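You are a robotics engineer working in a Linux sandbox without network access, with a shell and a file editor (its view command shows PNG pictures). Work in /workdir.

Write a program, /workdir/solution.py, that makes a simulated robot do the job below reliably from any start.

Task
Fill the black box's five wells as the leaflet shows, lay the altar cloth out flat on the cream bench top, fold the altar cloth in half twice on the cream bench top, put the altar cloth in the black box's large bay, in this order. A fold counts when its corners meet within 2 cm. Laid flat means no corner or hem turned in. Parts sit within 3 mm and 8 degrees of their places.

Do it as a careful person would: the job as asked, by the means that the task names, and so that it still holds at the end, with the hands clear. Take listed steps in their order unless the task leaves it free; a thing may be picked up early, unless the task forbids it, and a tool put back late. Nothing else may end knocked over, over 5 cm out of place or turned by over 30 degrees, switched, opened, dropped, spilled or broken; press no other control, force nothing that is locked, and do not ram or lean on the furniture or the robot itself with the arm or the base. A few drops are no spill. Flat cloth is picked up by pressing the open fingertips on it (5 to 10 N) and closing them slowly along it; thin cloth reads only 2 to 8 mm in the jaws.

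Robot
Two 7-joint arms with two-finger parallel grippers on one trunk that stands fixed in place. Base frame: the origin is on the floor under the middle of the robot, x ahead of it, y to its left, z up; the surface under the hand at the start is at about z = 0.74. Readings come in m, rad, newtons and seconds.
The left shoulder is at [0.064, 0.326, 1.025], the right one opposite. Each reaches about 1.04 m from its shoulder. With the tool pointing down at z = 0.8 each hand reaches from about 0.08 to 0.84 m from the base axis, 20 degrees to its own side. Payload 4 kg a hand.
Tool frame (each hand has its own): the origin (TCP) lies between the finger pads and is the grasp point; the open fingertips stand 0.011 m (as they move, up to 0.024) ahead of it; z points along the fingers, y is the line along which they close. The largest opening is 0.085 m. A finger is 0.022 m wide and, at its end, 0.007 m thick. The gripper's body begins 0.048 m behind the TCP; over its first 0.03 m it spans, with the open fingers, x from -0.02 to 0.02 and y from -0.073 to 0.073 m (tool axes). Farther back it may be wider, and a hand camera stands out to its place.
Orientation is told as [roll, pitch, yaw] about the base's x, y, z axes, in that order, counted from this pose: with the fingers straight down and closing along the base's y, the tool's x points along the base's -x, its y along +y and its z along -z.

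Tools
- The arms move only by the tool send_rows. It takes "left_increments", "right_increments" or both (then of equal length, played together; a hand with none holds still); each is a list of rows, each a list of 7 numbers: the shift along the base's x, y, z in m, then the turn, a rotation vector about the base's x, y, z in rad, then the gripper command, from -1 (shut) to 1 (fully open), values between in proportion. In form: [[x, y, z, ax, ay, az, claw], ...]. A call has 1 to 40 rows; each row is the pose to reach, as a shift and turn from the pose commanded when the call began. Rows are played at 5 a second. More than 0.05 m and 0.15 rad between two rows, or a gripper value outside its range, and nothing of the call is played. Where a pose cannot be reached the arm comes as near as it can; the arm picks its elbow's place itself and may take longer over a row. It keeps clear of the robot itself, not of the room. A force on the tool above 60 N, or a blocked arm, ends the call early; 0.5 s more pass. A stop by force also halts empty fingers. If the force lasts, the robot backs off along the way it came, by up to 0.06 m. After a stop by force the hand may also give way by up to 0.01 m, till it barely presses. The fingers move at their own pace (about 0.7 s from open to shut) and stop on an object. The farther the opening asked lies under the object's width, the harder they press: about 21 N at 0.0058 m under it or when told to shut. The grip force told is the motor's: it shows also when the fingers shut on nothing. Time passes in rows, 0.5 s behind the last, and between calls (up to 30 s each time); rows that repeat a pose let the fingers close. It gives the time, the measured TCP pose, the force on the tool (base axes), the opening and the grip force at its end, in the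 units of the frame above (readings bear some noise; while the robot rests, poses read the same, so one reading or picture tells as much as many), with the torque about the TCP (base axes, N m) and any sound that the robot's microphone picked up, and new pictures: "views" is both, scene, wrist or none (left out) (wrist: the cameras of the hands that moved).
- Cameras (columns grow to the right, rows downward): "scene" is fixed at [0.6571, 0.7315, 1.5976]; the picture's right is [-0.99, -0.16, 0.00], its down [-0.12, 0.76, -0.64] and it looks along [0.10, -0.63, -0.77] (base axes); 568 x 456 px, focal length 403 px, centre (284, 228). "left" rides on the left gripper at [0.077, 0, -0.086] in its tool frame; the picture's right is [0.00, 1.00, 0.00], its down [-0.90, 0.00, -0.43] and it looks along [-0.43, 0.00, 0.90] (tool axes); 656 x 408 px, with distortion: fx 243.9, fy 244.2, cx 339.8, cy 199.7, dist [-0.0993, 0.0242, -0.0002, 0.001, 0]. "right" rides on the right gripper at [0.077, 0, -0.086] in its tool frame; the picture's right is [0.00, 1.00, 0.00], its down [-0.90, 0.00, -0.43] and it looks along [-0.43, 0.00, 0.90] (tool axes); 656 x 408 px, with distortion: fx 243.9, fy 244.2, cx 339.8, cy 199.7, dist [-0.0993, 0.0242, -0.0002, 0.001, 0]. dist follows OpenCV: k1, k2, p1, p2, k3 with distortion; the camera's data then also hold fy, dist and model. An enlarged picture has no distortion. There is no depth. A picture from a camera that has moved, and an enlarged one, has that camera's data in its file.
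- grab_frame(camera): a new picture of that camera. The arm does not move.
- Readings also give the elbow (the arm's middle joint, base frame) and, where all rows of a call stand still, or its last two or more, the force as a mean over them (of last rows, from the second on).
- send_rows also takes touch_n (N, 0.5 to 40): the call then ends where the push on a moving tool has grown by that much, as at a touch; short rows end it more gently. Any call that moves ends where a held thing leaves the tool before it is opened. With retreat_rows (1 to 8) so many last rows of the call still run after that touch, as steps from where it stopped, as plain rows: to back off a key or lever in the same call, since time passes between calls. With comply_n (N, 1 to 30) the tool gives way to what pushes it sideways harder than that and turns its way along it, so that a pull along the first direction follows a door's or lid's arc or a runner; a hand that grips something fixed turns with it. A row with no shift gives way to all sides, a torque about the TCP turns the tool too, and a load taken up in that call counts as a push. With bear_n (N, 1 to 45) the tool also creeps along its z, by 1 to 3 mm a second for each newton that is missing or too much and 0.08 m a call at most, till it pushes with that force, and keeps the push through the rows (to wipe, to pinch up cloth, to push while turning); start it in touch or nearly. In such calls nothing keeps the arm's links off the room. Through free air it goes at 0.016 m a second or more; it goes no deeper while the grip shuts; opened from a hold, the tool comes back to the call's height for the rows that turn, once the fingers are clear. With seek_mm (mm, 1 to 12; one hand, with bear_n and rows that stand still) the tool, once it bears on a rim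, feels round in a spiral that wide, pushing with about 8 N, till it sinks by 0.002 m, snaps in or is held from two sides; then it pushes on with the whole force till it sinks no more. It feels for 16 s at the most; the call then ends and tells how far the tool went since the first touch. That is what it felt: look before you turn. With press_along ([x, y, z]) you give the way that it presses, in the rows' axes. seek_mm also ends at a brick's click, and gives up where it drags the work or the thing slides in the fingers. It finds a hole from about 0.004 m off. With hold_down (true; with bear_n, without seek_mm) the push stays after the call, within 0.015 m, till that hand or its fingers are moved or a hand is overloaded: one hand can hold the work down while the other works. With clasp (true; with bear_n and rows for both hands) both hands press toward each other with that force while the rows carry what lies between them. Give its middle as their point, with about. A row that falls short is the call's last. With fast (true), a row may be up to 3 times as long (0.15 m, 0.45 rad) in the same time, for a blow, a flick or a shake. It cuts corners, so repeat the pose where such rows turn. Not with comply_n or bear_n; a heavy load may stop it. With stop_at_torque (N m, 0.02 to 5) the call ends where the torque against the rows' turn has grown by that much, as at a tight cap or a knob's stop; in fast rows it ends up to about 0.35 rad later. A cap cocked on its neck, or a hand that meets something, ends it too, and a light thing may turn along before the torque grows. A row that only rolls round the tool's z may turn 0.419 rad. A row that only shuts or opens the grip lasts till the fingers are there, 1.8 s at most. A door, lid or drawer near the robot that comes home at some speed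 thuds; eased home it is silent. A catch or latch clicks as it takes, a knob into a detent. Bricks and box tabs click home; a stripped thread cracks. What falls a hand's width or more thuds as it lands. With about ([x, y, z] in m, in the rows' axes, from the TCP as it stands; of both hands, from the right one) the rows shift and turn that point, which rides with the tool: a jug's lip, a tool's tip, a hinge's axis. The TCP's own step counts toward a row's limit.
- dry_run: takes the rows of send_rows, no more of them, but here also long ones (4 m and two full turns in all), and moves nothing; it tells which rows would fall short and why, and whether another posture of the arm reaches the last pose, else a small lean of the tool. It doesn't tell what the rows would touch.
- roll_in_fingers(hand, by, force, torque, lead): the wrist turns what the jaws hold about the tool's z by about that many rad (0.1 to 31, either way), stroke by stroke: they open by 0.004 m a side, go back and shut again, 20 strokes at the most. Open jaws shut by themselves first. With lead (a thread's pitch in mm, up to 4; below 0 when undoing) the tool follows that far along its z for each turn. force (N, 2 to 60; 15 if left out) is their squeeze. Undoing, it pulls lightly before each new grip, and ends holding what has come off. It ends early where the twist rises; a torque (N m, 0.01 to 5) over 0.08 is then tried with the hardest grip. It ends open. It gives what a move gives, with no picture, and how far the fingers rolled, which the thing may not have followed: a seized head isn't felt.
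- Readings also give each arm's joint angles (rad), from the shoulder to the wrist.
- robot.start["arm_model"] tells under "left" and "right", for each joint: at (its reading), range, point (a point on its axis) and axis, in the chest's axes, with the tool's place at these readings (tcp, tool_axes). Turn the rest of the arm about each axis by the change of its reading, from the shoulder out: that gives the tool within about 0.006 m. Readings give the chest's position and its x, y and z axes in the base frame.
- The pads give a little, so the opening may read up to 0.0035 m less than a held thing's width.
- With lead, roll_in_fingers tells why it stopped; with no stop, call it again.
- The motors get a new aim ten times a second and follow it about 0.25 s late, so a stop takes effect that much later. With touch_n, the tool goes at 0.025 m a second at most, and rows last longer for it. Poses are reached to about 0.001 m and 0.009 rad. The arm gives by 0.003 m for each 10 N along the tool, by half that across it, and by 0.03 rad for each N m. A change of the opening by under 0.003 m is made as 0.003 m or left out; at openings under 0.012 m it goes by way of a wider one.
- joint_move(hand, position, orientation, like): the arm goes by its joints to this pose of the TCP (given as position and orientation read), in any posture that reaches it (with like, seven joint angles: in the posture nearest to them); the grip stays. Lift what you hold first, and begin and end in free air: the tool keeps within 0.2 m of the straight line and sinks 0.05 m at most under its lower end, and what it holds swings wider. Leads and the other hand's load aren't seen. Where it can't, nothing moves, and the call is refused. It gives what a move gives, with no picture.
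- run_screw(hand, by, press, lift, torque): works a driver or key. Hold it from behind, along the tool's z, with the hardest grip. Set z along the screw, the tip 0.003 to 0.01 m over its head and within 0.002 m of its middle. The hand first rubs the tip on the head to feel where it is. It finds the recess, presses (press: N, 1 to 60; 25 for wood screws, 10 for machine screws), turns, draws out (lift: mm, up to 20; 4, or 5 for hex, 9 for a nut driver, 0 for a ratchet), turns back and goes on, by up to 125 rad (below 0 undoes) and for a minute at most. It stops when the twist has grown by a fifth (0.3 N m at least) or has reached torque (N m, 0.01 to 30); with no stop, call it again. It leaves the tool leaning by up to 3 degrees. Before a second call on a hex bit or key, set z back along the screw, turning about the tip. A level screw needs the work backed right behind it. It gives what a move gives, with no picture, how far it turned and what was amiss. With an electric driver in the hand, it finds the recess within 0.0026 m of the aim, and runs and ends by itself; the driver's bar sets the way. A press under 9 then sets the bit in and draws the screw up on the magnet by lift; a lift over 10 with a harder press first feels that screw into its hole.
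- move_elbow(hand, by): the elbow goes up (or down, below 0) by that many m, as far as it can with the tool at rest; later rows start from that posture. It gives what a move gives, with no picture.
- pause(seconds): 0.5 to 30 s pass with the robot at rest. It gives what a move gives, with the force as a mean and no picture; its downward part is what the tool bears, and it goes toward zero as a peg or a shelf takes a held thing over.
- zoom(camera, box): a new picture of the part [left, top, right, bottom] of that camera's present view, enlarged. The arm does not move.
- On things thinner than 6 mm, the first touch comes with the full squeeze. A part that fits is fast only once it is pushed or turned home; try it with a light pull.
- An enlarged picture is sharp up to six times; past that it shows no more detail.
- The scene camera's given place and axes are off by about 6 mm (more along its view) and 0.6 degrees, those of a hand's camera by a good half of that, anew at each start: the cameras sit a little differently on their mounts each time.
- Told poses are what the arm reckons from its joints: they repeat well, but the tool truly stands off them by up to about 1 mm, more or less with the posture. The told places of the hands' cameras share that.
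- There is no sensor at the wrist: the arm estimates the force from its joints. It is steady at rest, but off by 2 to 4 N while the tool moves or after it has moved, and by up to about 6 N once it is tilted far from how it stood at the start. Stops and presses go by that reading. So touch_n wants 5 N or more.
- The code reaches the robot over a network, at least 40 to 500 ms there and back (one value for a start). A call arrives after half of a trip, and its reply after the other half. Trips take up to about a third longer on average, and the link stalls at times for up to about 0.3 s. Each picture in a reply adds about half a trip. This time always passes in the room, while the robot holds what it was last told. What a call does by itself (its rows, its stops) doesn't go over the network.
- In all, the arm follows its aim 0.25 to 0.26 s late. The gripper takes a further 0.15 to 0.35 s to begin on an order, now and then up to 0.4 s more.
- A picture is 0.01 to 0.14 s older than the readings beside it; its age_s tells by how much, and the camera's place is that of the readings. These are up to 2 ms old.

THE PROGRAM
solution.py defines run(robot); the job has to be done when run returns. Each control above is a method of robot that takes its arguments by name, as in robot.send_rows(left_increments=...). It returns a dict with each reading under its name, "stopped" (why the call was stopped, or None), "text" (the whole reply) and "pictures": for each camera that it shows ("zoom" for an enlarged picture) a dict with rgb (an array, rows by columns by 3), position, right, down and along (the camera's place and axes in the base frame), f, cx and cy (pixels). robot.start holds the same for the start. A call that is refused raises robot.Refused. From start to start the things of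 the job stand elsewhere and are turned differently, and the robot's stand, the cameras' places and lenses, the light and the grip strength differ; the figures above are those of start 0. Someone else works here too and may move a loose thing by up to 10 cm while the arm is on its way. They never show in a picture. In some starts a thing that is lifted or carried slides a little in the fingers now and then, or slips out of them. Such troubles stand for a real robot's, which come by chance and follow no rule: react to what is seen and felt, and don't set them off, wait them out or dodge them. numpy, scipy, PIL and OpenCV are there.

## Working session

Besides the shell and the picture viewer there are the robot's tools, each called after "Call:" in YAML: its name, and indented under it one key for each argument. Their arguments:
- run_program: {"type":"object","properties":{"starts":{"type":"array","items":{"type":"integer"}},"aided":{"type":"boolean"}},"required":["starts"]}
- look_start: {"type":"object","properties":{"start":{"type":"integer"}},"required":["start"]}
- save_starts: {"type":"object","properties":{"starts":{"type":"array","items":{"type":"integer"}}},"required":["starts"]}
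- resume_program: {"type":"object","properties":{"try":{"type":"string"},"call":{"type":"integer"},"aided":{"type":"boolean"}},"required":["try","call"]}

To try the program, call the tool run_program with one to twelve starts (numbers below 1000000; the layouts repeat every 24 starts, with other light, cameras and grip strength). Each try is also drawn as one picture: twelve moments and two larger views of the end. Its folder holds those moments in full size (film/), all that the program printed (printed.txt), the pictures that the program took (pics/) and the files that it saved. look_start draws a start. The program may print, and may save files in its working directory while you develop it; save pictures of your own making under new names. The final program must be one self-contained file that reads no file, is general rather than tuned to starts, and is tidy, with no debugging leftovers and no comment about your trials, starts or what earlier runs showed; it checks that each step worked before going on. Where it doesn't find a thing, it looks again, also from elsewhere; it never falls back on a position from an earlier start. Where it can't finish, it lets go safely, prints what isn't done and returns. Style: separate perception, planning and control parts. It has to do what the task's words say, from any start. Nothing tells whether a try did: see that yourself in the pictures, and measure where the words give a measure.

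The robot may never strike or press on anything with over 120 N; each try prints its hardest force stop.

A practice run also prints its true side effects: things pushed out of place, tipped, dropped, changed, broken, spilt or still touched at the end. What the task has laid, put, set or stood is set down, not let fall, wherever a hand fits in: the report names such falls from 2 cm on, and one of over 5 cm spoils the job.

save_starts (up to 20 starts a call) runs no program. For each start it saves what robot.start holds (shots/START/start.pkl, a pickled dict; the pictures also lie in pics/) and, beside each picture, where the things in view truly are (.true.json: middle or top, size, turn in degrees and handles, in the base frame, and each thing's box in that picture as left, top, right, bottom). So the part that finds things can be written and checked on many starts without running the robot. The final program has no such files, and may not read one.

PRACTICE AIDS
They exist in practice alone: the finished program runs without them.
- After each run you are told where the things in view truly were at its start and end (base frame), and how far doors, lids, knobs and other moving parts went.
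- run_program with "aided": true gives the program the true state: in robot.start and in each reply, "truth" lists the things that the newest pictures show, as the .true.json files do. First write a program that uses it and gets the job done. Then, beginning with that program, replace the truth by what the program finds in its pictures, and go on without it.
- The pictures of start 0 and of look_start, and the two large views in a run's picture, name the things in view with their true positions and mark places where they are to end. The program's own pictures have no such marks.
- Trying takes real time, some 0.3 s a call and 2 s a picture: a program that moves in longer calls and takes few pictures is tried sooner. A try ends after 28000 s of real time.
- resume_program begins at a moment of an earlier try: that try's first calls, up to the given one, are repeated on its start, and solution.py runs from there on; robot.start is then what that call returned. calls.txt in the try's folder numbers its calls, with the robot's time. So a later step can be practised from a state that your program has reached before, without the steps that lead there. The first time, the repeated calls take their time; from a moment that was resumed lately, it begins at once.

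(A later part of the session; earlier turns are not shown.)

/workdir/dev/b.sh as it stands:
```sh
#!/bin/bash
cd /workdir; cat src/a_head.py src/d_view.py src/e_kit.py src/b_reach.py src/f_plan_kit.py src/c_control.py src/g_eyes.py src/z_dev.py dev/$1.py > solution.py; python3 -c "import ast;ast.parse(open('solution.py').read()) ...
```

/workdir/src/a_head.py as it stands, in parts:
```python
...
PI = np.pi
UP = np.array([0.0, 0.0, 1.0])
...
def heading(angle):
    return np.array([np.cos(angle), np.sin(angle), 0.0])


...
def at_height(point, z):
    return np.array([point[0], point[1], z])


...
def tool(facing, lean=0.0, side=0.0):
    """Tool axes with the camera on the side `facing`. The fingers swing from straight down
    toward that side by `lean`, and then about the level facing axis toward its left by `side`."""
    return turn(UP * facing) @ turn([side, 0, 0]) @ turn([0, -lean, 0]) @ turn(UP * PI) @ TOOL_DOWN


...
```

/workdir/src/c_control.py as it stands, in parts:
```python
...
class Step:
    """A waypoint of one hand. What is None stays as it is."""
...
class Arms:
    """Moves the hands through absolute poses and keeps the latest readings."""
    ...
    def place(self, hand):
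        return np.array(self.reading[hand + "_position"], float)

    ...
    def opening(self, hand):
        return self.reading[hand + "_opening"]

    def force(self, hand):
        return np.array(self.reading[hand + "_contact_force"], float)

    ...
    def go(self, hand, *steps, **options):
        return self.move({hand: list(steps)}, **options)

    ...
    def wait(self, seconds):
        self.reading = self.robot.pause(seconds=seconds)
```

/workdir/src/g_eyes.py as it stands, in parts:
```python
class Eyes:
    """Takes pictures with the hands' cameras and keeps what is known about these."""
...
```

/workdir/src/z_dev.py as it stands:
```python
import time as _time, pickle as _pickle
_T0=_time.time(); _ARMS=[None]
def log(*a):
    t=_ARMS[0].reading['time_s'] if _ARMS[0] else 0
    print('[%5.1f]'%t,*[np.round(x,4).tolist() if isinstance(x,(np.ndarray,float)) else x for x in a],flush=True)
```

```bash
cd /workdir; cat dev/x0.py; cat dev/e26.py; cat dev/e32.py; cat dev/grid.py; ls runs | tail -50; nproc; free -g
```

```text
import numpy as np, cv2, pickle, time
from scipy.spatial.transform import Rotation as Rot
R0=np.diag([-1.,1,-1])
def rot(v): return Rot.from_rotvec(v).as_matrix()
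def tool(yaw=0,lean=0,head=0):
    "yaw about z; then lean so that the fingers point toward heading head"
    return rot(lean*np.array([np.sin(head),-np.cos(head),0]))@rot([0,0,yaw])@R0
class X:
    def __init__(s,robot):
        s.r=robot; s.last=robot.start; s.g={h:robot.start[h+'_opening']/0.0425-1 for h in('left','right')}
        s.g={h:(1 if v>0.95 else -1 if v<-0.7 else v) for h,v in s.g.items()}
        s.n=0
    def pose(s,h):
        return np.array(s.last[h+'_position']),Rot.from_euler('xyz',s.last[h+'_orientation']).as_matrix()@R0
    def rows(s,h,way,n=None,v=0.04,w=0.12):
        p0,R_0=s.pose(h); out=[]; p,R,g=p0,R_0,s.g[h]
        for wp in way:
            p1=p if wp[0] is None else np.array(wp[0],float); R1=R if len(wp)<2 or wp[1] is None else wp[1]; g1=g if len(wp)<3 or wp[2] is None else wp[2]
            rv=Rot.from_matrix(R1@R.T).as_rotvec()
            k=wp[3] if len(wp)>3 else max(1,int(np.ceil(max(np.linalg.norm(p1-p)/v,np.linalg.norm(rv)/w))))
            for i in range(1,k+1):
                t=i/k
                out.append(list(p+(p1-p)*t-p0)+list(Rot.from_matrix(rot(rv*t)@R@R_0.T).as_rotvec())+[g+(g1-g)*t])
            p,R,g=p1,R1,g1
        return out
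    def go(s,left=None,right=None,v=0.04,w=0.12,say=True,**kw):
        a={}
        if left: a['left']=s.rows('left',left,v=v,w=w)
        if right: a['right']=s.rows('right',right,v=v,w=w)
        n=max(len(r) for r in a.values()); P0={h:s.pose(h)[0] for h in a}
        for h in a:
            a[h]+= [a[h][-1]]*(n-len(a[h])); s.g[h]=a[h][-1][6]
        t=time.time()
        s.last=s.r.send_rows(**{h+'_increments':[[float(x) for x in r] for r in a[h]] for h in a},**kw); s.n+=1
        if say: s.say(list(a))
        if not any(k in kw for k in('touch_n','bear_n')):
            err={h:np.linalg.norm(s.pose(h)[0]-P0[h]-a[h][-1][:3]) for h in a}
            if s.last['stopped'] or max(err.values())>0.0095: print('  !!',s.n,s.last['stopped'],{h:round(v,3) for h,v in err.items()},[l for l in s.last['text'].split('\n') if 'short' in l or 'clear' in l][:2])
        return s.last
    def say(s,hs):
        L=s.last
        print('#%d t=%.1f'%(s.n,L['time_s']),'stop:',L['stopped'],*['| %s p%s o%s F%s op%.4f ff%.0f'%(h[0],L[h+'_position'],L[h+'_orientation'],L[h+'_contact_force'],L[h+'_opening'],L[h+'_finger_force']) for h in hs])
    def pic(s,c):
        r=s.r.grab_frame(camera=c); s.n+=1
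        if 'truth' in r: s.truth={t['name']:t for t in r['truth']}
        return r['pictures'][c]
    def zoom(s,c,b):
        r=s.r.zoom(camera=c,box=b); s.n+=1
        return r['pictures']['zoom']
    def cloth(s):
        s.pic('scene'); t=s.truth.get('altar cloth'); print('   cloth',t and {k:t[k] for k in t if k in('own_corners','lies_open','top_z')}); return t and np.array(t['own_corners'])
PI=np.pi
def G(w): return w/0.0425-1
def flip(x):
    x.go(left=[(None,tool(1.5)),(None,tool(PI))],right=[(None,tool(-1.5)),(None,tool(PI))],w=0.14,say=False)
def pinch(x,h,p,R,w=0.03,f=7,n=8):
    x.go(**{h:[([p[0],p[1],0.80],R,G(w)),([p[0],p[1],0.775],)]},say=False)
    x.go(**{h:[([p[0],p[1],0.745],None,None,6)]},touch_n=5)
    x.go(**{h:[(None,None,None,1),(None,None,-1,n),(None,None,None,2)]},bear_n=f)
def corners(x):
    for t in x.last.get('truth',[]):
        if t['name']=='altar cloth': return np.array(t['own_corners']),t['lies_open']
    return None,None
def pinch(x,h,p,R,w=0.03,f=7,n=2,say=False):
    x.go(**{h:[([p[0],p[1],0.80],R,G(w)),([p[0],p[1],0.774],)]},say=False)
    x.go(**{h:[([p[0],p[1],0.755],None,None,3)]},touch_n=5,say=False); z=x.last[h+'_position'][2]; t=x.last['time_s']
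    x.go(**{h:[(None,None,None,1),(None,None,-1,n),(None,None,None,1)]},bear_n=f,say=False)
    print('pinch',h,'w',w,'touch z',z,'then',x.last[h+'_position'],'op',x.last[h+'_opening'],x.last[h+'_finger_force'],'dt %.1f'%(x.last['time_s']-t))
def show(x,tag=''):
    c,o=corners(x)
    print(tag,'open',o,' '.join('(%.3f %.3f %.3f)'%tuple(p) for p in c),'sides',np.round([np.linalg.norm(c[i]-c[(i+1)%4]) for i in range(4)],3)); return c
def put(x,h,p,w=0.04,R=None):
    x.go(**{h:[([p[0],p[1],0.769],R)]},say=False,v=0.025)
    x.go(**{h:[(None,None,G(w),1),(None,None,None,1),([p[0],p[1],0.83],)]},say=False)
def dirv(a): return np.array([np.cos(a),np.sin(a),0])
def ang(v): return np.arctan2(v[1],v[0])
def arc(p,q,H,n=10,z0=0.768,z1=0.775):
    out=[]
    for i in range(1,n+1):
        t=PI*i/n; s=(1-np.cos(t))/2
        r=p+(q-p)*s; out.append([r[0],r[1],z0+(z1-z0)*s+H*np.sin(t)])
    return out
def pinch2(x,P,R,w=0.04,f=7,n=2):
    x.go(**{h:[([P[h][0],P[h][1],0.82],R[h],G(w)),([P[h][0],P[h][1],0.774],)] for h in P},say=False)
    for h in P:
        x.go(**{h:[([P[h][0],P[h][1],0.755],None,None,3)]},touch_n=5,say=False); z=x.last[h+'_position'][2]; t=x.last['time_s']
        x.go(**{h:[(None,None,None,1),(None,None,-1,n),(None,None,None,1)]},bear_n=f,say=False)
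        print('pinch',h,'w',w,'touch z',z,'then',x.last[h+'_position'],'op',x.last[h+'_opening'],x.last[h+'_finger_force'],'dt %.1f'%(x.last['time_s']-t))
        x.go(**{h:[(x.pose(h)[0]+[0,0,0.008],)]},say=False)
def grab(x,h,i,R,w=0.04,f=7,n=3,k=0.035,tries=3,toward=None):
    for _ in range(tries):
        c,_o=corners(x); ctr=c.mean(0) if toward is None else toward
        p=c[i]+(ctr-c[i])/np.linalg.norm(ctr-c[i])*k
        x.go(**{h:[([p[0],p[1],0.80],R,G(w)),([p[0],p[1],0.774],)]},say=False)
        x.go(**{h:[([p[0],p[1],0.755],None,None,3)]},touch_n=5,say=False); z=x.last[h+'_position'][2]; t=x.last['time_s']
        x.go(**{h:[(None,None,None,1),(None,None,-1,n),(None,None,None,1)]},bear_n=f,say=False)
        print('pinch',h,'w',w,'touch z',z,'then',x.last[h+'_position'],'op',x.last[h+'_opening'],x.last[h+'_finger_force'],'dt %.1f'%(x.last['time_s']-t))
        x.go(**{h:[(x.pose(h)[0]+[0,0,0.01],)]},say=False); show(x,'  ')
        if x.last[h+'_opening']>0.001: return True
        x.go(**{h:[(x.pose(h)[0]+[0,0,0.02],None,G(w))]},say=False)
def project(pic,P):
    d=np.array(P)-pic['position']; z=d@pic['along']
    return np.array([pic['cx']+pic['f']*(d@pic['right'])/z,pic['cy']+pic['f']*(d@pic['down'])/z])
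def camof(x,h):
    p,R=x.pose(h)
    return dict(position=p+R@[0.077,0,-0.086],right=R@[0,1,0],down=R@[-0.9025,0,-0.4307],along=R@[-0.4307,0,0.9025],f=243.9,cx=339.8,cy=199.7)
def peek(x,h,P,half=55):
    u,v=project(camof(x,h),P); u=np.clip(u,half+1,655-half); v=np.clip(v,half*0.62+1,407-half*0.62)
    return x.zoom(h,[int(u-half),int(v-half*0.62),int(u+half),int(v+half*0.62)])
def unit(v): v=np.array(v,float); v[2]=0; return v/np.linalg.norm(v)
def grabp(x,h,p,R,w=0.04,f=7,n=3,up=0.006):
    x.go(**{h:[([p[0],p[1],0.79],R,G(w)),([p[0],p[1],0.774],)]},say=False)
    x.go(**{h:[([p[0],p[1],0.755],None,None,3)]},touch_n=5,say=False); z=x.last[h+'_position'][2]; t=x.last['time_s']
    x.go(**{h:[(None,None,None,1),(None,None,-1,n),(None,None,None,1)]},bear_n=f,say=False)
    x.go(**{h:[(x.pose(h)[0]+[0,0,up],None,None,3)]},say=False)
    print('pinch',h,'touch z',z,'op',x.last[h+'_opening'],x.last[h+'_finger_force'],'dt %.1f'%(x.last['time_s']-t))
def rel(x,h,i,d,e):
    c,_=corners(x); r=c[i]-x.pose(h)[0]; return '%s corner-tcp d %.3f e %.3f z %.3f'%(h,r@d,r@e,r[2])
def pin(x,h,p,R,w=0.04,f=9,n=4,up=0.008):
    x.go(**{h:[([p[0],p[1],0.79],R,G(w)),([p[0],p[1],0.773],)]},say=False)
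    x.go(**{h:[([p[0],p[1],0.755],None,None,3)]},touch_n=6,say=False)
    x.go(**{h:[(None,None,None,4),(None,None,-1,n),(None,None,None,1)]},bear_n=f,say=False)
    x.go(**{h:[(x.pose(h)[0]+[0,0,up],None,None,2),(None,None,None,2)]},say=False)
    print('pin',h,x.last[h+'_opening'],x.last[h+'_finger_force'])
    return x.last[h+'_opening']>0.0006
def pinc(x,h,idx,d,e,R,w=0.04,o=-0.004,side=0.02,**k):
    for _ in range(3):
        c,_o=corners(x); q=idx(c) if callable(idx) else c[idx]
        if pin(x,h,q+d*(o+w/2)+e*side,R,w,**k): return True
        x.go(**{h:[(x.pose(h)[0]+[0,0,0.015],None,G(w))]},say=False)
def pull(x,h,i,t,k=0.03,hi=0.80):
    for _ in range(3):
        c,_o=corners(x); ctr=c.mean(0); b=unit(ctr-c[i]); a=ang(b); p=c[i]+b*k
        head=a if np.cos(a)>0 else a+PI
        head=(head+PI)%(2*PI)-PI
        if p[0]>0.76: head=np.clip(head,-0.6,0.6)
        R=tool(PI+head,0.5 if p[0]>0.76 or t[0]>0.76 else 0.25,head)
        if pin(x,h,p,R,0.045): break
        x.go(**{h:[(x.pose(h)[0]+[0,0,0.015],None,G(0.045))]},say=False)
    c,_o=corners(x); q=x.pose(h)[0]; t=q+(np.array(t)-c[i])*[1,1,0]
    x.go(**{h:[([(t[0]+q[0])/2,(t[1]+q[1])/2,hi],),([t[0],t[1],0.78],),([t[0],t[1],0.770],),(None,None,G(0.045),1),([t[0],t[1],0.81],)]},v=0.025,say=False)
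    show(x,'pull%d'%i)
def tipoff(l): return 0.022*np.sin(l)-0.011*np.cos(l)
def laypath(m,t,n=14):
    return [m+(t-m)*np.array([1-np.cos(s),1-np.cos(s),np.sin(s)])*0.5+(t-m)*0.5*s/(PI/2) for s in np.linspace(0,PI/2,n)[1:]]
def gaps(c): return 'gaps '+' '.join('%d%d:%.3f'%(i,j,np.linalg.norm(c[i]-c[j])) for i in range(4) for j in range(i+1,4) if np.linalg.norm(c[i]-c[j])<0.1)
def purple(rgb):
    r,g,b=[rgb[...,i].astype(float) for i in range(3)]
    return ((b>g*1.35+4)&(r>g*1.1)&(b>25)).astype(np.uint8)
def ray(pic,u,v):
    K=np.array([[pic['f'],0,pic['cx']],[0,pic.get('fy',pic['f']),pic['cy']],[0,0,1]])
    a,b=cv2.undistortPoints(np.array([[[u,v]]],float),K,np.array(pic.get('dist',[0,0,0,0,0]),float))[0,0]
    r=a*np.array(pic['right'])+b*np.array(pic['down'])+np.array(pic['along']); return r/np.linalg.norm(r)
def ridge_end(x,h,L=0.147):
    pic=x.pic(h); m=cv2.morphologyEx(purple(pic['rgb']),cv2.MORPH_OPEN,np.ones((3,3)))
    n,lab,st,_=cv2.connectedComponentsWithStats(m); m=lab==1+st[1:,4].argmax()
    v,u=np.nonzero(m[:,280:400]); u=u+280; top=v.min(); uu=u[v<top+8].mean()
    o=np.array(pic['position']); r=ray(pic,uu,top); p,R=x.pose(h); g=p+R@[0,0,0.008]
    b=(g-o)@r; t=b+np.sqrt(max(0,L*L-((g-o)@(g-o)-b*b)))
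    return g,o+t*r
def run(robot):
    x=X(robot); x.last=robot.pause(seconds=0.5); c=show(x,'start'); 
    pic=x.pic('left'); m=purple(pic['rgb']); v,u=np.nonzero(cv2.morphologyEx(m,cv2.MORPH_OPEN,np.ones((3,3))))
    o=np.array(pic['position']); P=np.array([o+r*(0.746-o[2])/r[2] for r in (ray(pic,a,b) for a,b in list(zip(u,v))[::7])])
    (cx,cy),(w,h),an=cv2.minAreaRect((P[:,:2]*1000).astype(np.float32)); print(cx,cy,w,h,an)
    an=np.radians((an+45)%90-45); d=dirv(an); e=dirv(an+PI/2); ctr=np.array([cx,cy,0])/1000; ext=((P-ctr)@e).max()
    R=tool(an+PI/2,0.35,an-PI/2)
    x.go(left=[(ctr+e*ext+[0,0,0.86],R)],say=False)
    pin(x,'left',ctr+e*(ext-0.018+tipoff(0.35)),R,0.05,f=25); c=show(x,'pinched'); print(gaps(c)); x.pic('left')
    p=x.pose('left')[0]
    x.go(left=[(p+[0,0.02,0.07],)],v=0.02,say=False); c=show(x,'up'); print(gaps(c)); x.pic('left')
    x.go(left=[(p+[0,0.02,0.17],tool(an+PI/2))],v=0.02,say=False); c=show(x,'hang'); print(gaps(c)); x.pic('left'); x.pic('right')
    x.go(left=[(p+[0,0.02,0.15],),(p+[0,0.12,0.11],),(p+[0,0.25,0.005],R)],v=0.025,say=False); c=show(x,'down'); print(gaps(c))
    p=x.pose('left')[0]
    x.go(left=[(None,None,G(0.05),1),(None,None,None,2),(p+[0,0.01,0.08],)],say=False); c=show(x,'released'); print(gaps(c))
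    x.go(left=[(p+[0,-0.07,0.12],tool(PI),1)],say=False); x.pic('left')
def run(robot):
    A=Arms(robot); _ARMS[0]=A; E=Eyes(robot,A); h='right'
    T={t['name']:t for t in robot.start['truth']}
    bench=find_bench([E.view(k,E.lens[k]) for k in HANDS])
    sat,sax=viewpoint(h,bench.point(0.17,-0.3,0.74),0.40,[bench.yaw],ahead=0.2)
    A.reset_posture(h,sat,sax); v=E.look(h); E.white[h]=v.white=bench_colour(v.rgb)
    box,stars=find_box(v); S=[(v.picture,stars)]
    for f,d in((1.2,0.24),(-1.2,0.24)):
        at,ax=viewpoint(h,box.origin,d,[bench.yaw+f*k for k in(1,0.8,0.6,0.4)],ahead=0.1)
        A.travel(h,at,ax,0.87); v=E.look(h); S.append((v.picture,find_box(v)[1]))
    E.mount[h],e=fit_mount(S,box); log('mount',E.mount[h].tolist(),E.white[h])
    for P,(x,y,f2) in zip(PARTS,((0.62,0.08,1.5),(0.75,-0.3,-1.0),(0.70,0.0,0.5),(0.6,-0.05,-2.2),(0.6,-0.22,-1.57))):
        foot=at_height(T[P.name]['centre'],0.74); f=0.0 if not P.prism else wrap(np.radians(T[P.name]['yaw'])-PI/2,PI/3)
        if P.name[0]=='v': f=0.6
        ax=tool(f,0.445); g=grip_point(foot,f,0.445)
        A.travel(h,g,ax,0.87,P.width+0.012); A.go(h,Step(opening=0.0))
        A.travel(h,np.array([x,y,0.79]),tool(f2,-0.4),0.885); A.go(h,Step(opening=P.width+0.012),Step(),Step(np.array([x,y,0.87])))
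    A.travel(h,sat+[0,0.2,0],sax,0.87,0.085); A.wait(3); r=robot.grab_frame(camera=h)
    T={t['name']:t for t in r['truth']}
    for P in PARTS:
        t=T.get(P.name); log(t)
        if not t: continue
        c=np.array(t['centre'])
        for f in(0,0.9):
            A.travel(h,*viewpoint(h,c,0.23,[f],ahead=0.25 if f else 0.0),0.86); E.close_up(h,c,0.055)
import sys,cv2,glob,numpy as np,os
# grid.py cols width pattern...   (patterns relative to runs/)
cols=int(sys.argv[1]); W=int(sys.argv[2]); fs=[]
for p in sys.argv[3:]: fs+=sorted(glob.glob('/workdir/runs/'+p+'.png'))
ims=[]
for f in fs:
    im=cv2.imread(f); k=W/im.shape[1]; im=cv2.resize(im,(W,int(im.shape[0]*k)),interpolation=cv2.INTER_AREA if k<1 else cv2.INTER_CUBIC)
    cv2.putText(im,f.split('/')[3].split('start')[-1]+' '+os.path.basename(f)[:-4],(3,14),0,0.45,(0,0,255),1); ims.append(im)
H=max(i.shape[0] for i in ims); out=np.zeros(((len(ims)+cols-1)//cols*H,cols*W,3),np.uint8)
for k,i in enumerate(ims): out[k//cols*H:k//cols*H+i.shape[0],k%cols*W:k%cols*W+W]=i
cv2.imwrite('/workdir/tmp/a.png',out); print(len(fs),out.shape)
003_start13
004_start9
005_start9
006_start9
007_start9
008_start9
009_start9
010_start9
011_start9
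012_start9
013_start9
014_start12
014_start18
014_start19
014_start9
015_start9
016_start9
017_start9
018_start9
019_start9
020_start9
021_start9
022_start9
023_start9
024_start9
025_start9
026_start9
027_start9
028_start9
029_start9
030_start9
031_start9
032_start9
033_start9
034_start9
035_start9
036_start0
036_start1
036_start16
036_start2
037_start3
037_start4
037_start5
038_start4
2
               total        used        free      shared  buff/cache   available
Mem:               3           0           3           0           0           3
Swap:              0           0           0
```

View /workdir/start0/pics/000_scene.png

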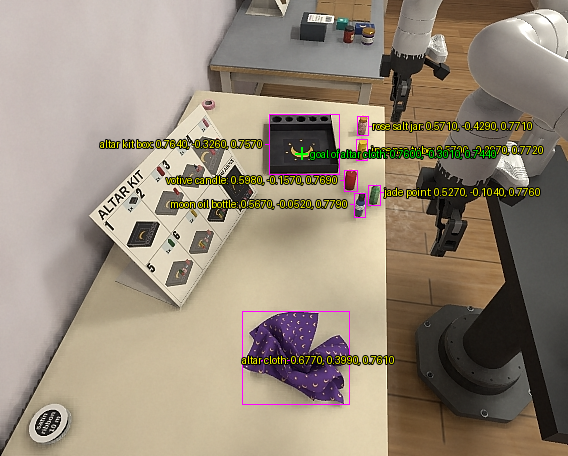

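```bash
cd /workdir; ls runs/033_start9 runs/033_start9/pics runs/034_start9/pics runs/035_start9/pics; tail -20 runs/033_start9/printed.txt; cat runs/034_start9/printed.txt runs/035_start9/printed.txt; cat dev/e25.py; tail -5 runs/033_start9/calls.txt
```

```text
runs/033_start9:
calls.txt
film
film.png
pics
printed.txt
solution.py

runs/033_start9/pics:
139_right.json
139_right.png
143_left.json
143_left.png
145_left.json
145_left.png
146_right.json
146_right.png
149_left.json
149_left.png
150_right.json
150_right.png
151_left.json
151_left.png
151_right.json
151_right.png
152_left.json
152_left.png
152_right.json
152_right.png
155_left.json
155_left.png

runs/034_start9/pics:
156_left.json
156_left.png
159_left.json
159_left.png
166_left.json
166_left.png
168_left.json
168_left.png
170_left.json
170_left.png
171_right.json
171_right.png
176_left.json
176_left.png

runs/035_start9/pics:
000_left.json
000_left.png
000_right.json
000_right.png
000_scene.json
000_scene.png
005_right.json
005_right.png
006_left.json
006_left.png
008_right.json
008_right.png
009_zoom.json
009_zoom.png
012_right.json
012_right.png
015_right.json
015_right.png
018_right.json
018_right.png
021_right.json
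021_right.png
022_zoom.json
022_zoom.png
025_right.json
025_right.png
026_zoom.json
026_zoom.png
028_right.json
028_right.png
029_zoom.json
029_zoom.png
031_right.json
031_right.png
032_zoom.json
032_zoom.png
035_right.json
035_right.png
036_zoom.json
036_zoom.png
038_right.json
038_right.png
039_zoom.json
039_zoom.png
042_right.json
042_right.png
043_zoom.json
043_zoom.png
start open 0.43 (0.711 0.194 0.746) (0.707 0.189 0.744) (0.701 -0.079 0.741) (0.702 -0.075 0.742) sides [0.007 0.268 0.004 0.269]
#0 t=251.2 stop: None | l p[0.6677, 0.0582, 0.7676] o[0.014, -0.084, -3.122] F[-1.5, 0.0, 2.1] op0.0032 ff37 | r p[0.5705, 0.0606, 0.7681] o[-0.012, 0.511, -3.128] F[0.2, 1.3, 14.0] op0.0060 ff17
  !! 1 None {'left': np.float64(0.002), 'right': np.float64(0.012)} []
up open 0.42 (0.706 0.192 0.747) (0.704 0.189 0.745) (0.703 -0.079 0.741) (0.704 -0.074 0.742) sides [0.004 0.268 0.005 0.266]
#6 t=264.6 stop: None | l p[0.6759, 0.058, 0.7728] o[0.016, -0.084, -3.122] F[-0.1, -1.0, 2.8] op0.0041 ff36
regrip open 0.4 (0.717 0.170 0.746) (0.713 0.169 0.744) (0.717 -0.055 0.741) (0.717 -0.054 0.743) sides [0.005 0.224 0.002 0.224]
   open 0.09 (0.702 0.072 0.767) (0.700 0.064 0.765) (0.708 0.050 0.764) (0.704 0.037 0.768) sides [0.008 0.016 0.014 0.035]
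     gaps 01:0.008 02:0.023 03:0.035 12:0.016 13:0.027 23:0.014 0.0041 0.0036
  !! 10 None {'left': np.float64(0.108), 'right': np.float64(0.117)} ['right hand out of reach, approached as far as the arm can: row 13 (row 13: joint 4 at its end (1 is at the shoulder); short by 0.009 m and 0.0 rad)']
   open 0.2 (0.719 0.160 0.741) (0.714 0.149 0.741) (0.723 0.149 0.742) (0.722 0.154 0.746) sides [0.012 0.009 0.006 0.008]
     gaps 01:0.012 02:0.012 03:0.008 12:0.009 13:0.011 23:0.006 0.0041 0.0036
  !! 11 None {'left': np.float64(0.057), 'right': np.float64(0.077)} ['right hand out of reach, approached as far as the arm can: row 4 (row 4: joint 4 at its end (1 is at the shoulder); short by 0.02 m and 0.0 rad)']
released open 0.27 (0.719 0.159 0.741) (0.714 0.148 0.741) (0.722 0.147 0.741) (0.721 0.151 0.747) sides [0.012 0.008 0.007 0.01 ]
gaps 01:0.012 02:0.012 03:0.010 12:0.008 13:0.010 23:0.007
start open 0.27 (0.719 0.159 0.741) (0.714 0.148 0.741) (0.722 0.147 0.741) (0.721 0.151 0.747) sides [0.012 0.008 0.007 0.01 ]
626.69677734375 215.7877197265625 156.78492736816406 153.39895629882812 10.548850059509277
pin left 0.0076 11.3
pinched open 0.22 (0.723 0.160 0.741) (0.718 0.150 0.741) (0.726 0.148 0.742) (0.721 0.162 0.746) sides [0.011 0.008 0.015 0.006]
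gaps 01:0.011 02:0.012 03:0.006 12:0.008 13:0.013 23:0.015
up open 0.21 (0.719 0.209 0.741) (0.716 0.198 0.741) (0.724 0.196 0.741) (0.702 0.217 0.746) sides [0.011 0.008 0.031 0.019]
gaps 01:0.011 02:0.014 03:0.019 12:0.008 13:0.024 23:0.031
hang open 0.16 (0.587 0.371 0.759) (0.674 0.299 0.741) (0.703 0.302 0.741) (0.647 0.243 0.800) sides [0.114 0.029 0.1   0.147]
gaps 12:0.029 13:0.086
down open 0.27 (0.581 0.421 0.741) (0.624 0.317 0.741) (0.635 0.295 0.741) (0.701 0.421 0.741) sides [0.113 0.025 0.142 0.12 ]
gaps 12:0.025
released open 0.28 (0.579 0.421 0.741) (0.627 0.317 0.741) (0.640 0.297 0.744) (0.702 0.428 0.745) sides [0.115 0.024 0.145 0.123]
gaps 12:0.024
[  8.6] left [0.5004, 0.2996, 1.0301] [0.028, 0.035, -0.075, 2.011, 0.096, 0.599, -0.169] [0.075, 0.335, 1.4449]
[ 17.0] right [0.4998, -0.3, 1.0302] [-0.082, 0.037, -0.185, 2.012, 0.099, 0.595, -0.166] [0.074, -0.3371, 1.4452]
[ 19.1] right [0.591, -0.363, 0.9277] [-0.155, 0.4, -0.087, 1.883, -0.021, 0.421, 0.101] [0.22, -0.3612, 1.4132]
[ 22.7] right [0.6603, -0.466, 0.9295] [-0.698, 0.911, -0.614, 1.047, 0.031, 1.243, 1.489] [0.309, -0.5469, 1.286]
[ 28.1] right [0.6611, -0.2601, 0.9281] [0.539, 0.792, 0.41, 1.194, 0.171, 1.147, -1.522] [0.3219, -0.1801, 1.3192]
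[ 35.6] stop None ['right hand out of reach, approached as far as the arm can: row 15 (row 15: joint 4 at its end (1 is at the shoulder); short by 0.006 m and 0.035 rad)']
[ 35.6] right [0.5259, -0.3605, 0.8721] [-0.939, 1.288, -1.504, 2.531, 2.349, 1.41, -1.799] [0.2891, -0.661, 1.148]
[ 40.8] stop None ['right hand out of reach, approached as far as the arm can: row 16 (row 16: joint 4 at its end (1 is at the shoulder); short by 0.007 m and 0.035 rad)']
[ 40.8] right [0.6969, -0.5564, 0.8702] [-0.531, 1.414, -1.492, 0.066, 1.063, 1.878, 1.901] [0.4121, -0.5501, 1.0971]
[ 45.9] stop None ['right hand out of reach, approached as far as the arm can: row 15 (row 15: joint 4 at its end (1 is at the shoulder); short by 0.013 m and 0.052 rad)']
[ 45.9] right [0.4789, -0.4107, 0.8229] [-1.302, 1.457, -1.515, 2.529, 2.286, 1.141, -1.061] [0.1601, -0.7349, 1.079]
[ 47.4] stop None ['right hand out of reach, approached as far as the arm can: row 1 (row 1: joint 4 at its end (1 is at the shoulder); short by 0.039 m and 0.07 rad)']
[ 47.4] right [0.4794, -0.4087, 0.8228] [-1.293, 1.456, -1.515, 2.529, 2.286, 1.148, -1.068] [0.1641, -0.734, 1.0799]
[ 49.9] right [0.5385, -0.5769, 0.8077] [-1.66, 1.719, -1.459, 2.215, 2.449, 0.777, -0.864] [0.012, -0.7439, 0.969]
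[ 52.0] stop None ['right hand out of reach, approached as far as the arm can: row 3 (row 3: joint 4 at its end (1 is at the shoulder); short by 0.023 m and 0.0 rad)']
[ 52.0] right [0.4919, -0.4823, 0.8096] [-1.553, 1.89, -1.515, 2.532, 2.63, 1.215, -1.019] [0.055, -0.7321, 0.899]
[ 53.5] stop None ['right hand out of reach, approached as far as the arm can: row 1 (row 1: joint 4 at its end (1 is at the shoulder); short by 0.039 m and 0.0 rad)']
[ 53.5] right [0.4907, -0.4833, 0.8097] [-1.559, 1.888, -1.515, 2.534, 2.627, 1.213, -1.018] [0.054, -0.732, 0.9001]
[ 57.3] stop None ['right hand out of reach, approached as far as the arm can: row 9 (row 9: joint 2, 5 at its end (1 is at the shoulder); short by 0.047 m and 0.07 rad)']
[ 57.3] right [0.6981, -0.1847, 0.8894] [-0.553, 2.197, -1.932, 2.131, 3.058, 1.283, -0.853] [0.3459, -0.5229, 0.7831]
def run(robot):
    x=X(robot); x.last=robot.pause(seconds=0.5); c=show(x,'start'); x.say(['left','right'])
    d=np.array([1.,0,0]); e=np.array([0,1.,0])
    pa,pb=x.pose('right')[0],x.pose('left')[0]; RA=x.pose('right')[1]; RB=x.pose('left')[1]
    x.go(right=[(pa+[0,0,UP],None,None,3)],left=[(pb+[0,0,UP],None,None,3)],say=False); show(x,'up'); x.pic('left')
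    x.go(left=[(None,None,G(0.045),1),(None,None,None,1)],say=False); x.pic('left'); x.pic('right')
    x.go(left=[([pb[0]+0.008,pb[1],0.772],None,None,3),(None,None,-1,4),(None,None,None,1)]); show(x,'regrip'); x.pic('left'); x.pic('right')
    pa,pb=x.pose('right')[0],x.pose('left')[0]; span=np.linalg.norm((pa-pb)[:2]); dz=np.array([0,0,(pa[2]-pb[2])/2*0.7])
    def both(P,**k):
        x.go(right=[(q-d*span/2+dz,RA,None,n) for q,n in P],left=[(q+d*span/2-dz,RB,None,n) for q,n in P],say=False,**k); c=show(x,'  '); print('    ',gaps(c),x.last['left_opening'],x.last['right_opening'])
    X0=0.62
    both([(np.array([X0,0.05,0.915]),8)],views='wrist')
    RO=rot(-d*0.3); RA=RO@RA; RB=RO@RB
    both([(np.array([X0,0.06,0.90]),3),(np.array([X0,0.16,0.87]),5),(np.array([X0,0.30,0.785]),8),(np.array([X0,0.35,0.782]),3)],views='wrist')
    x.go(**{h:[(None,None,G(0.03),1),(None,None,None,2),(x.pose(h)[0]+[0,0.03,0.08],)] for h in('left','right')},say=False); c=show(x,'released'); print(gaps(c))
    x.go(left=[([0.65,0.27,0.89],tool(PI),1)],right=[([0.5,-0.05,0.92],)],say=False); x.pic('left')
UP=0.022
113 267.7 s send_rows
114 271.9 s send_rows
115 274.8 s send_rows
116 278.1 s send_rows
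117 278.3 s grab_frame
```

```bash
cd /workdir; python3 dev/grid.py 3 600 '033_start9/pics/15[125]_*' '034_start9/pics/159_left' '034_start9/pics/166_left' '034_start9/pics/168_left' '034_start9/pics/171_right'
```

```text
9 (1119, 1800, 3)
```

View /workdir/tmp/a.png

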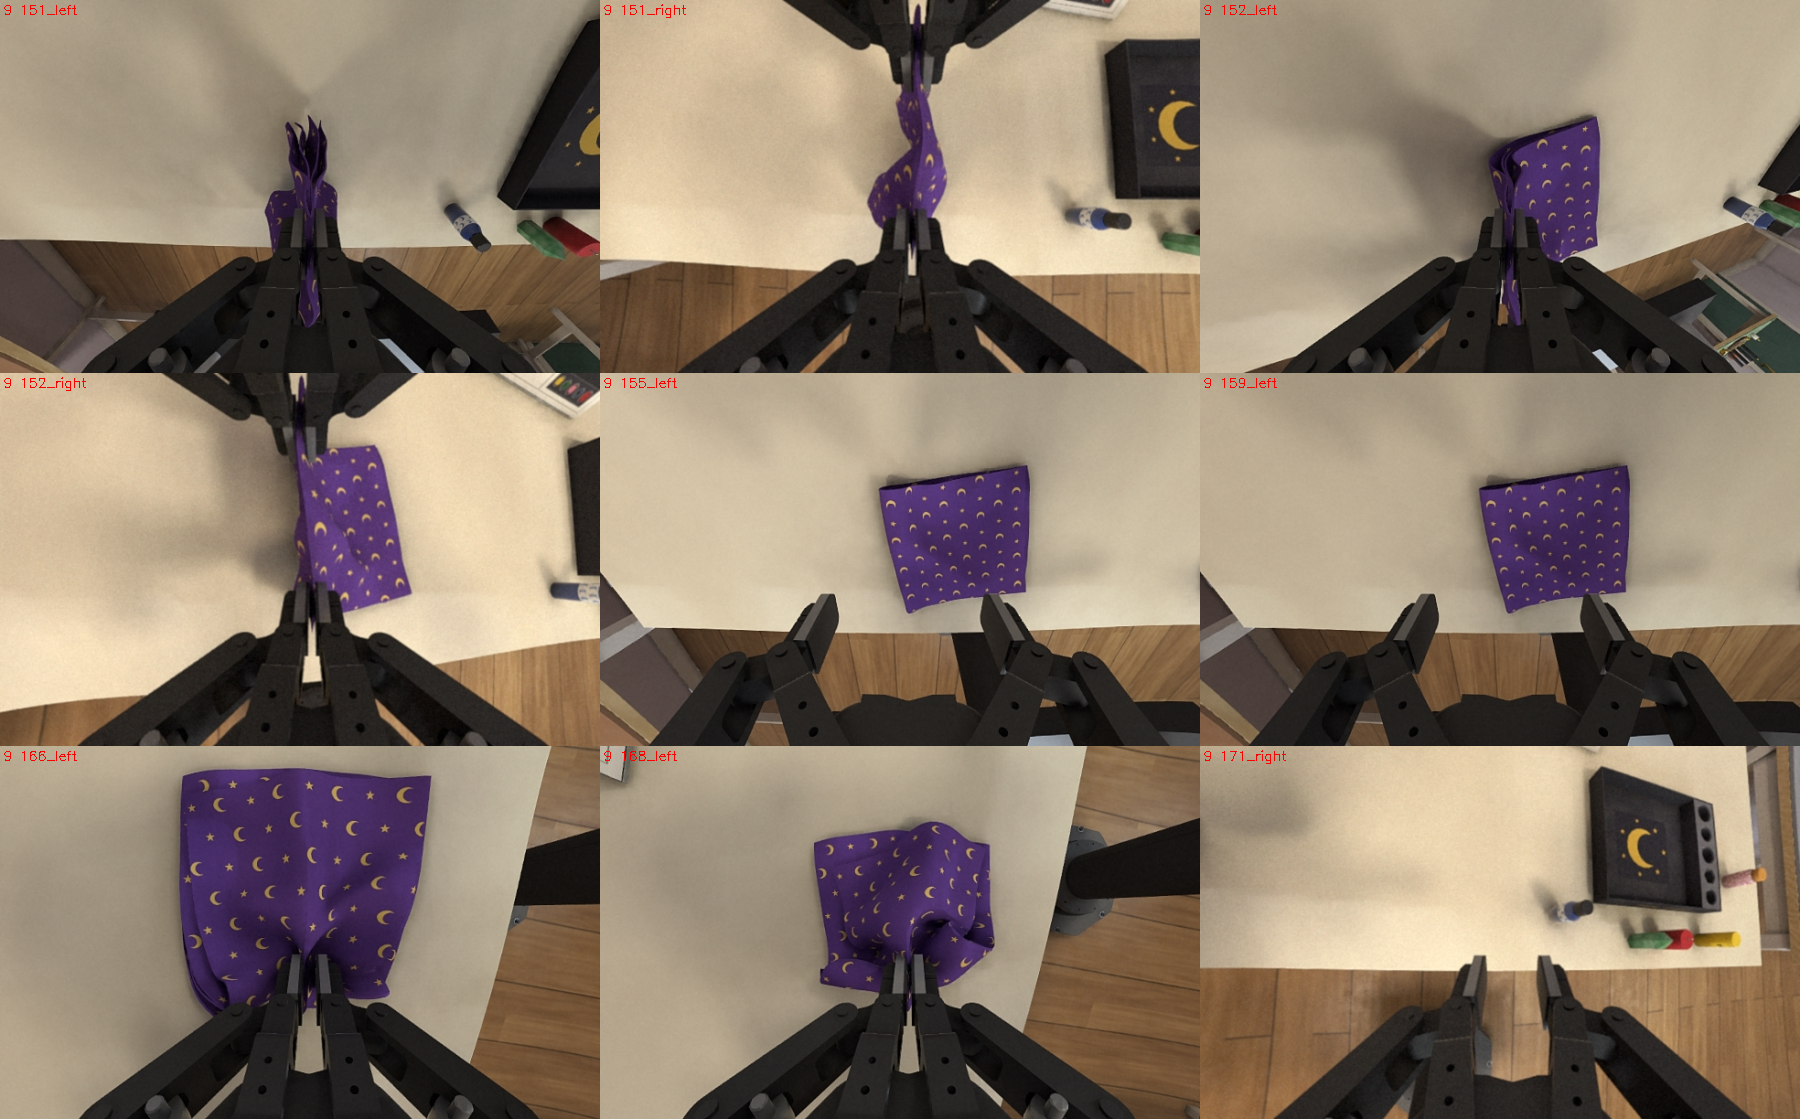

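```bash
cd /workdir; sed -i '/^def well_of/,/^$/d' src/f_plan_kit.py; sed -n 1,16p src/f_plan_kit.py
cat >> src/z_dev.py <<'EOF'
def tr(A,name='altar cloth'):
    return {t['name']:t for t in A.reading.get('truth',[])}.get(name)
def show(A,tag=''):
    t=tr(A)
    if not t: log(tag,'no cloth truth'); return
    c=np.array(t['own_corners']); g=[(i,j,np.linalg.norm(c[i]-c[j])) for i in range(4) for j in range(i+1,4)]
    log(tag,'open',t['lies_open'],'top',t['top_z'],' '.join('(%.3f %.3f %.3f)'%tuple(p) for p in c),' '.join('%d%d:%.0f'%(i,j,1000*d) for i,j,d in g)); return c
EOF
cat > dev/e40.py <<'EOF'
SIDE,W,IN,F=0.15,0.042,0.032,9
def run(robot):
    A=Arms(robot); _ARMS[0]=A; E=Eyes.__new__(Eyes); A.wait(0.5); show(A,'start'); h='left'
    an=np.radians(10.5); d,e=heading(an),heading(an+PI/2); ctr=np.array([0.6267,0.2158,0]); crest=ctr+e*0.077
    ax=tool(an,0.0,-SIDE); off=0.02*np.sin(SIDE)
    p=crest+e*(W/2-IN+off)
    A.go(h,Step(at_height(p,0.82),ax,W),Step(at_height(p,0.785))); robot.grab_frame(camera=h)
    A.go(h,Step(at_height(p,0.75),rows=3),touch_n=6); log('touch',A.place(h),A.force(h)); q=A.place(h)
    A.go(h,Step(rows=3),bear_n=F,views='wrist'); log('bear',A.place(h),A.force(h)); q=A.place(h)
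    A.go(h,Step(),Step(q-e*W/2,None,0.0,rows=6),Step(),bear_n=F,views='wrist'); log('closed',A.place(h),A.force(h),A.opening(h)); show(A)
    q=A.place(h)
    A.go(h,Step(q+UP*0.02,rows=2),views='wrist'); log('up',A.opening(h)); show(A)
    A.go(h,Step(q+UP*0.10-e*0.03,tool(an),rows=5),views='wrist'); log('up',A.opening(h)); show(A)
    A.go(h,Step(q+UP*0.20-e*0.10,rows=5),views='wrist'); log('up',A.opening(h)); show(A); robot.grab_frame(camera='right')
    q=at_height(q-e*0.10,0); ax=tool(an,0,-0.3)
    A.go(h,Step(q+UP*0.905,ax,rows=4),Step(q+e*0.04+UP*0.875,rows=3),views='wrist'); show(A)
    A.go(h,Step(q+e*0.11+UP*0.82,rows=4),Step(q+e*0.16+UP*0.78,rows=4),views='wrist'); show(A)
    A.go(h,Step(None,None,0.03),Step(rows=2),Step(A.place(h)+e*0.02+UP*0.08)); show(A,'released')
    A.go(h,Step(q+e*0.08+UP*0.89,tool(an,0.3),0.085),views='wrist')
EOF
dev/b.sh e40
```

```text
# ======================================================================================
# Planning: the wells
# ======================================================================================

CARRY_Z = 0.885     # a held part passes over all others
GRIP_HEIGHT = 0.051  # of the TCP above a part's foot
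JAW_PLAY = 0.012



def grip_point(foot, facing, lean):
    """Where the TCP is when the pads' ends hold a part that stands on `foot`."""
    return foot + GRIP_HEIGHT * UP - 0.016 * np.sin(lean) * heading(facing)
```

Call:
resume_program:
  try: "033_start9"
  call: 117
  aided: true

```text
start 9: the program ran to its end; ended at 303 s after 14 calls; force stops 0; side effects: none; picture: runs/039_start9/film.png
truly, at the start (base frame, m): altar kit box middle [0.701, -0.363, 0.757], turned -89.0 degrees; votive candle middle [0.539, -0.362, 0.769], turned -97.0 degrees; moon oil bottle middle [0.569, -0.167, 0.779], turned -83.0 degrees; rose salt jar middle [0.67, -0.577, 0.771], turned -113.0 degrees; jade point middle [0.536, -0.31, 0.776], turned -61.0 degrees; incense tube middle [0.542, -0.476, 0.772], turned -73.0 degrees; altar cloth middle [0.677, 0.299, 0.761], its own corners [[0.578, 0.373, 0.742], [0.596, 0.225, 0.741], [0.648, 0.178, 0.741], [0.799, 0.33, 0.741]], 33% lying open; cream bench top top [0.85, 0.0, 0.74], turned 180.0 degrees; black box's large bay top [0.701, -0.337, 0.744], turned -179.0 degrees
truly, at the end (base frame, m): altar kit box middle [0.701, -0.363, 0.757], turned -89.0 degrees; votive candle middle [0.539, -0.362, 0.769], turned -97.0 degrees; moon oil bottle middle [0.569, -0.167, 0.779], turned -83.0 degrees; rose salt jar middle [0.67, -0.577, 0.771], turned -113.0 degrees; jade point middle [0.536, -0.31, 0.776], turned -61.0 degrees; incense tube middle [0.542, -0.476, 0.772], turned -73.0 degrees; altar cloth middle [0.631, 0.257, 0.744], its own corners [[0.721, 0.208, 0.741], [0.715, 0.198, 0.741], [0.716, 0.194, 0.743], [0.714, 0.192, 0.746]], 27% lying open; cream bench top top [0.85, 0.0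, 0.74], turned 180.0 degrees; black box's large bay top [0.701, -0.337, 0.744], turned -179.0 degrees
[279.6] start open 0.27 top 0.761 (0.719 0.159 0.741) (0.714 0.148 0.741) (0.722 0.147 0.741) (0.721 0.151 0.747) 01:12 02:12 03:10 12:8 13:10 23:7
[284.3] touch [0.6144, 0.2835, 0.7658] [1.1, 0.3, 0.1]
[285.6] bear [0.6146, 0.2831, 0.7655] [-3.0, 1.6, 9.9]
[288.0] closed [0.6204, 0.2639, 0.7657] [0.6, 1.7, 9.6] 0.0071
[288.0]  open 0.25 top 0.772 (0.719 0.148 0.741) (0.714 0.137 0.741) (0.722 0.136 0.742) (0.722 0.138 0.747) 01:12 02:12 03:12 12:8 13:10 23:5
[289.2] up 0.0064
[289.2]  open 0.25 top 0.784 (0.720 0.148 0.741) (0.714 0.137 0.741) (0.722 0.136 0.742) (0.722 0.138 0.747) 01:13 02:12 03:12 12:8 13:10 23:5
[291.1] up 0.0064
[291.1]  open 0.16 top 0.863 (0.718 0.184 0.741) (0.713 0.173 0.741) (0.721 0.172 0.741) (0.722 0.174 0.743) 01:12 02:12 03:11 12:8 13:9 23:3
[292.9] up 0.0064
[292.9]  open 0.08 top 0.96 (0.722 0.197 0.805) (0.712 0.193 0.801) (0.719 0.177 0.798) (0.718 0.162 0.802) 01:11 02:21 03:35 12:18 13:32 23:16
[295.4]  open 0.13 top 0.871 (0.726 0.184 0.741) (0.720 0.174 0.741) (0.722 0.169 0.742) (0.722 0.156 0.741) 01:12 02:16 03:28 12:5 13:18 23:13
[297.8]  open 0.26 top 0.777 (0.721 0.208 0.741) (0.715 0.198 0.741) (0.716 0.194 0.743) (0.714 0.193 0.746) 01:12 02:15 03:17 12:5 13:7 23:4
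[300.2] released open 0.27 top 0.761 (0.721 0.208 0.741) (0.715 0.198 0.741) (0.716 0.194 0.743) (0.714 0.192 0.746) 01:12 02:15 03:18 12:5 13:8 23:4
```

```bash
cd /workdir; python3 dev/grid.py 4 480 '039_start9/pics/*'
```

```text
11 (894, 1920, 3)
```

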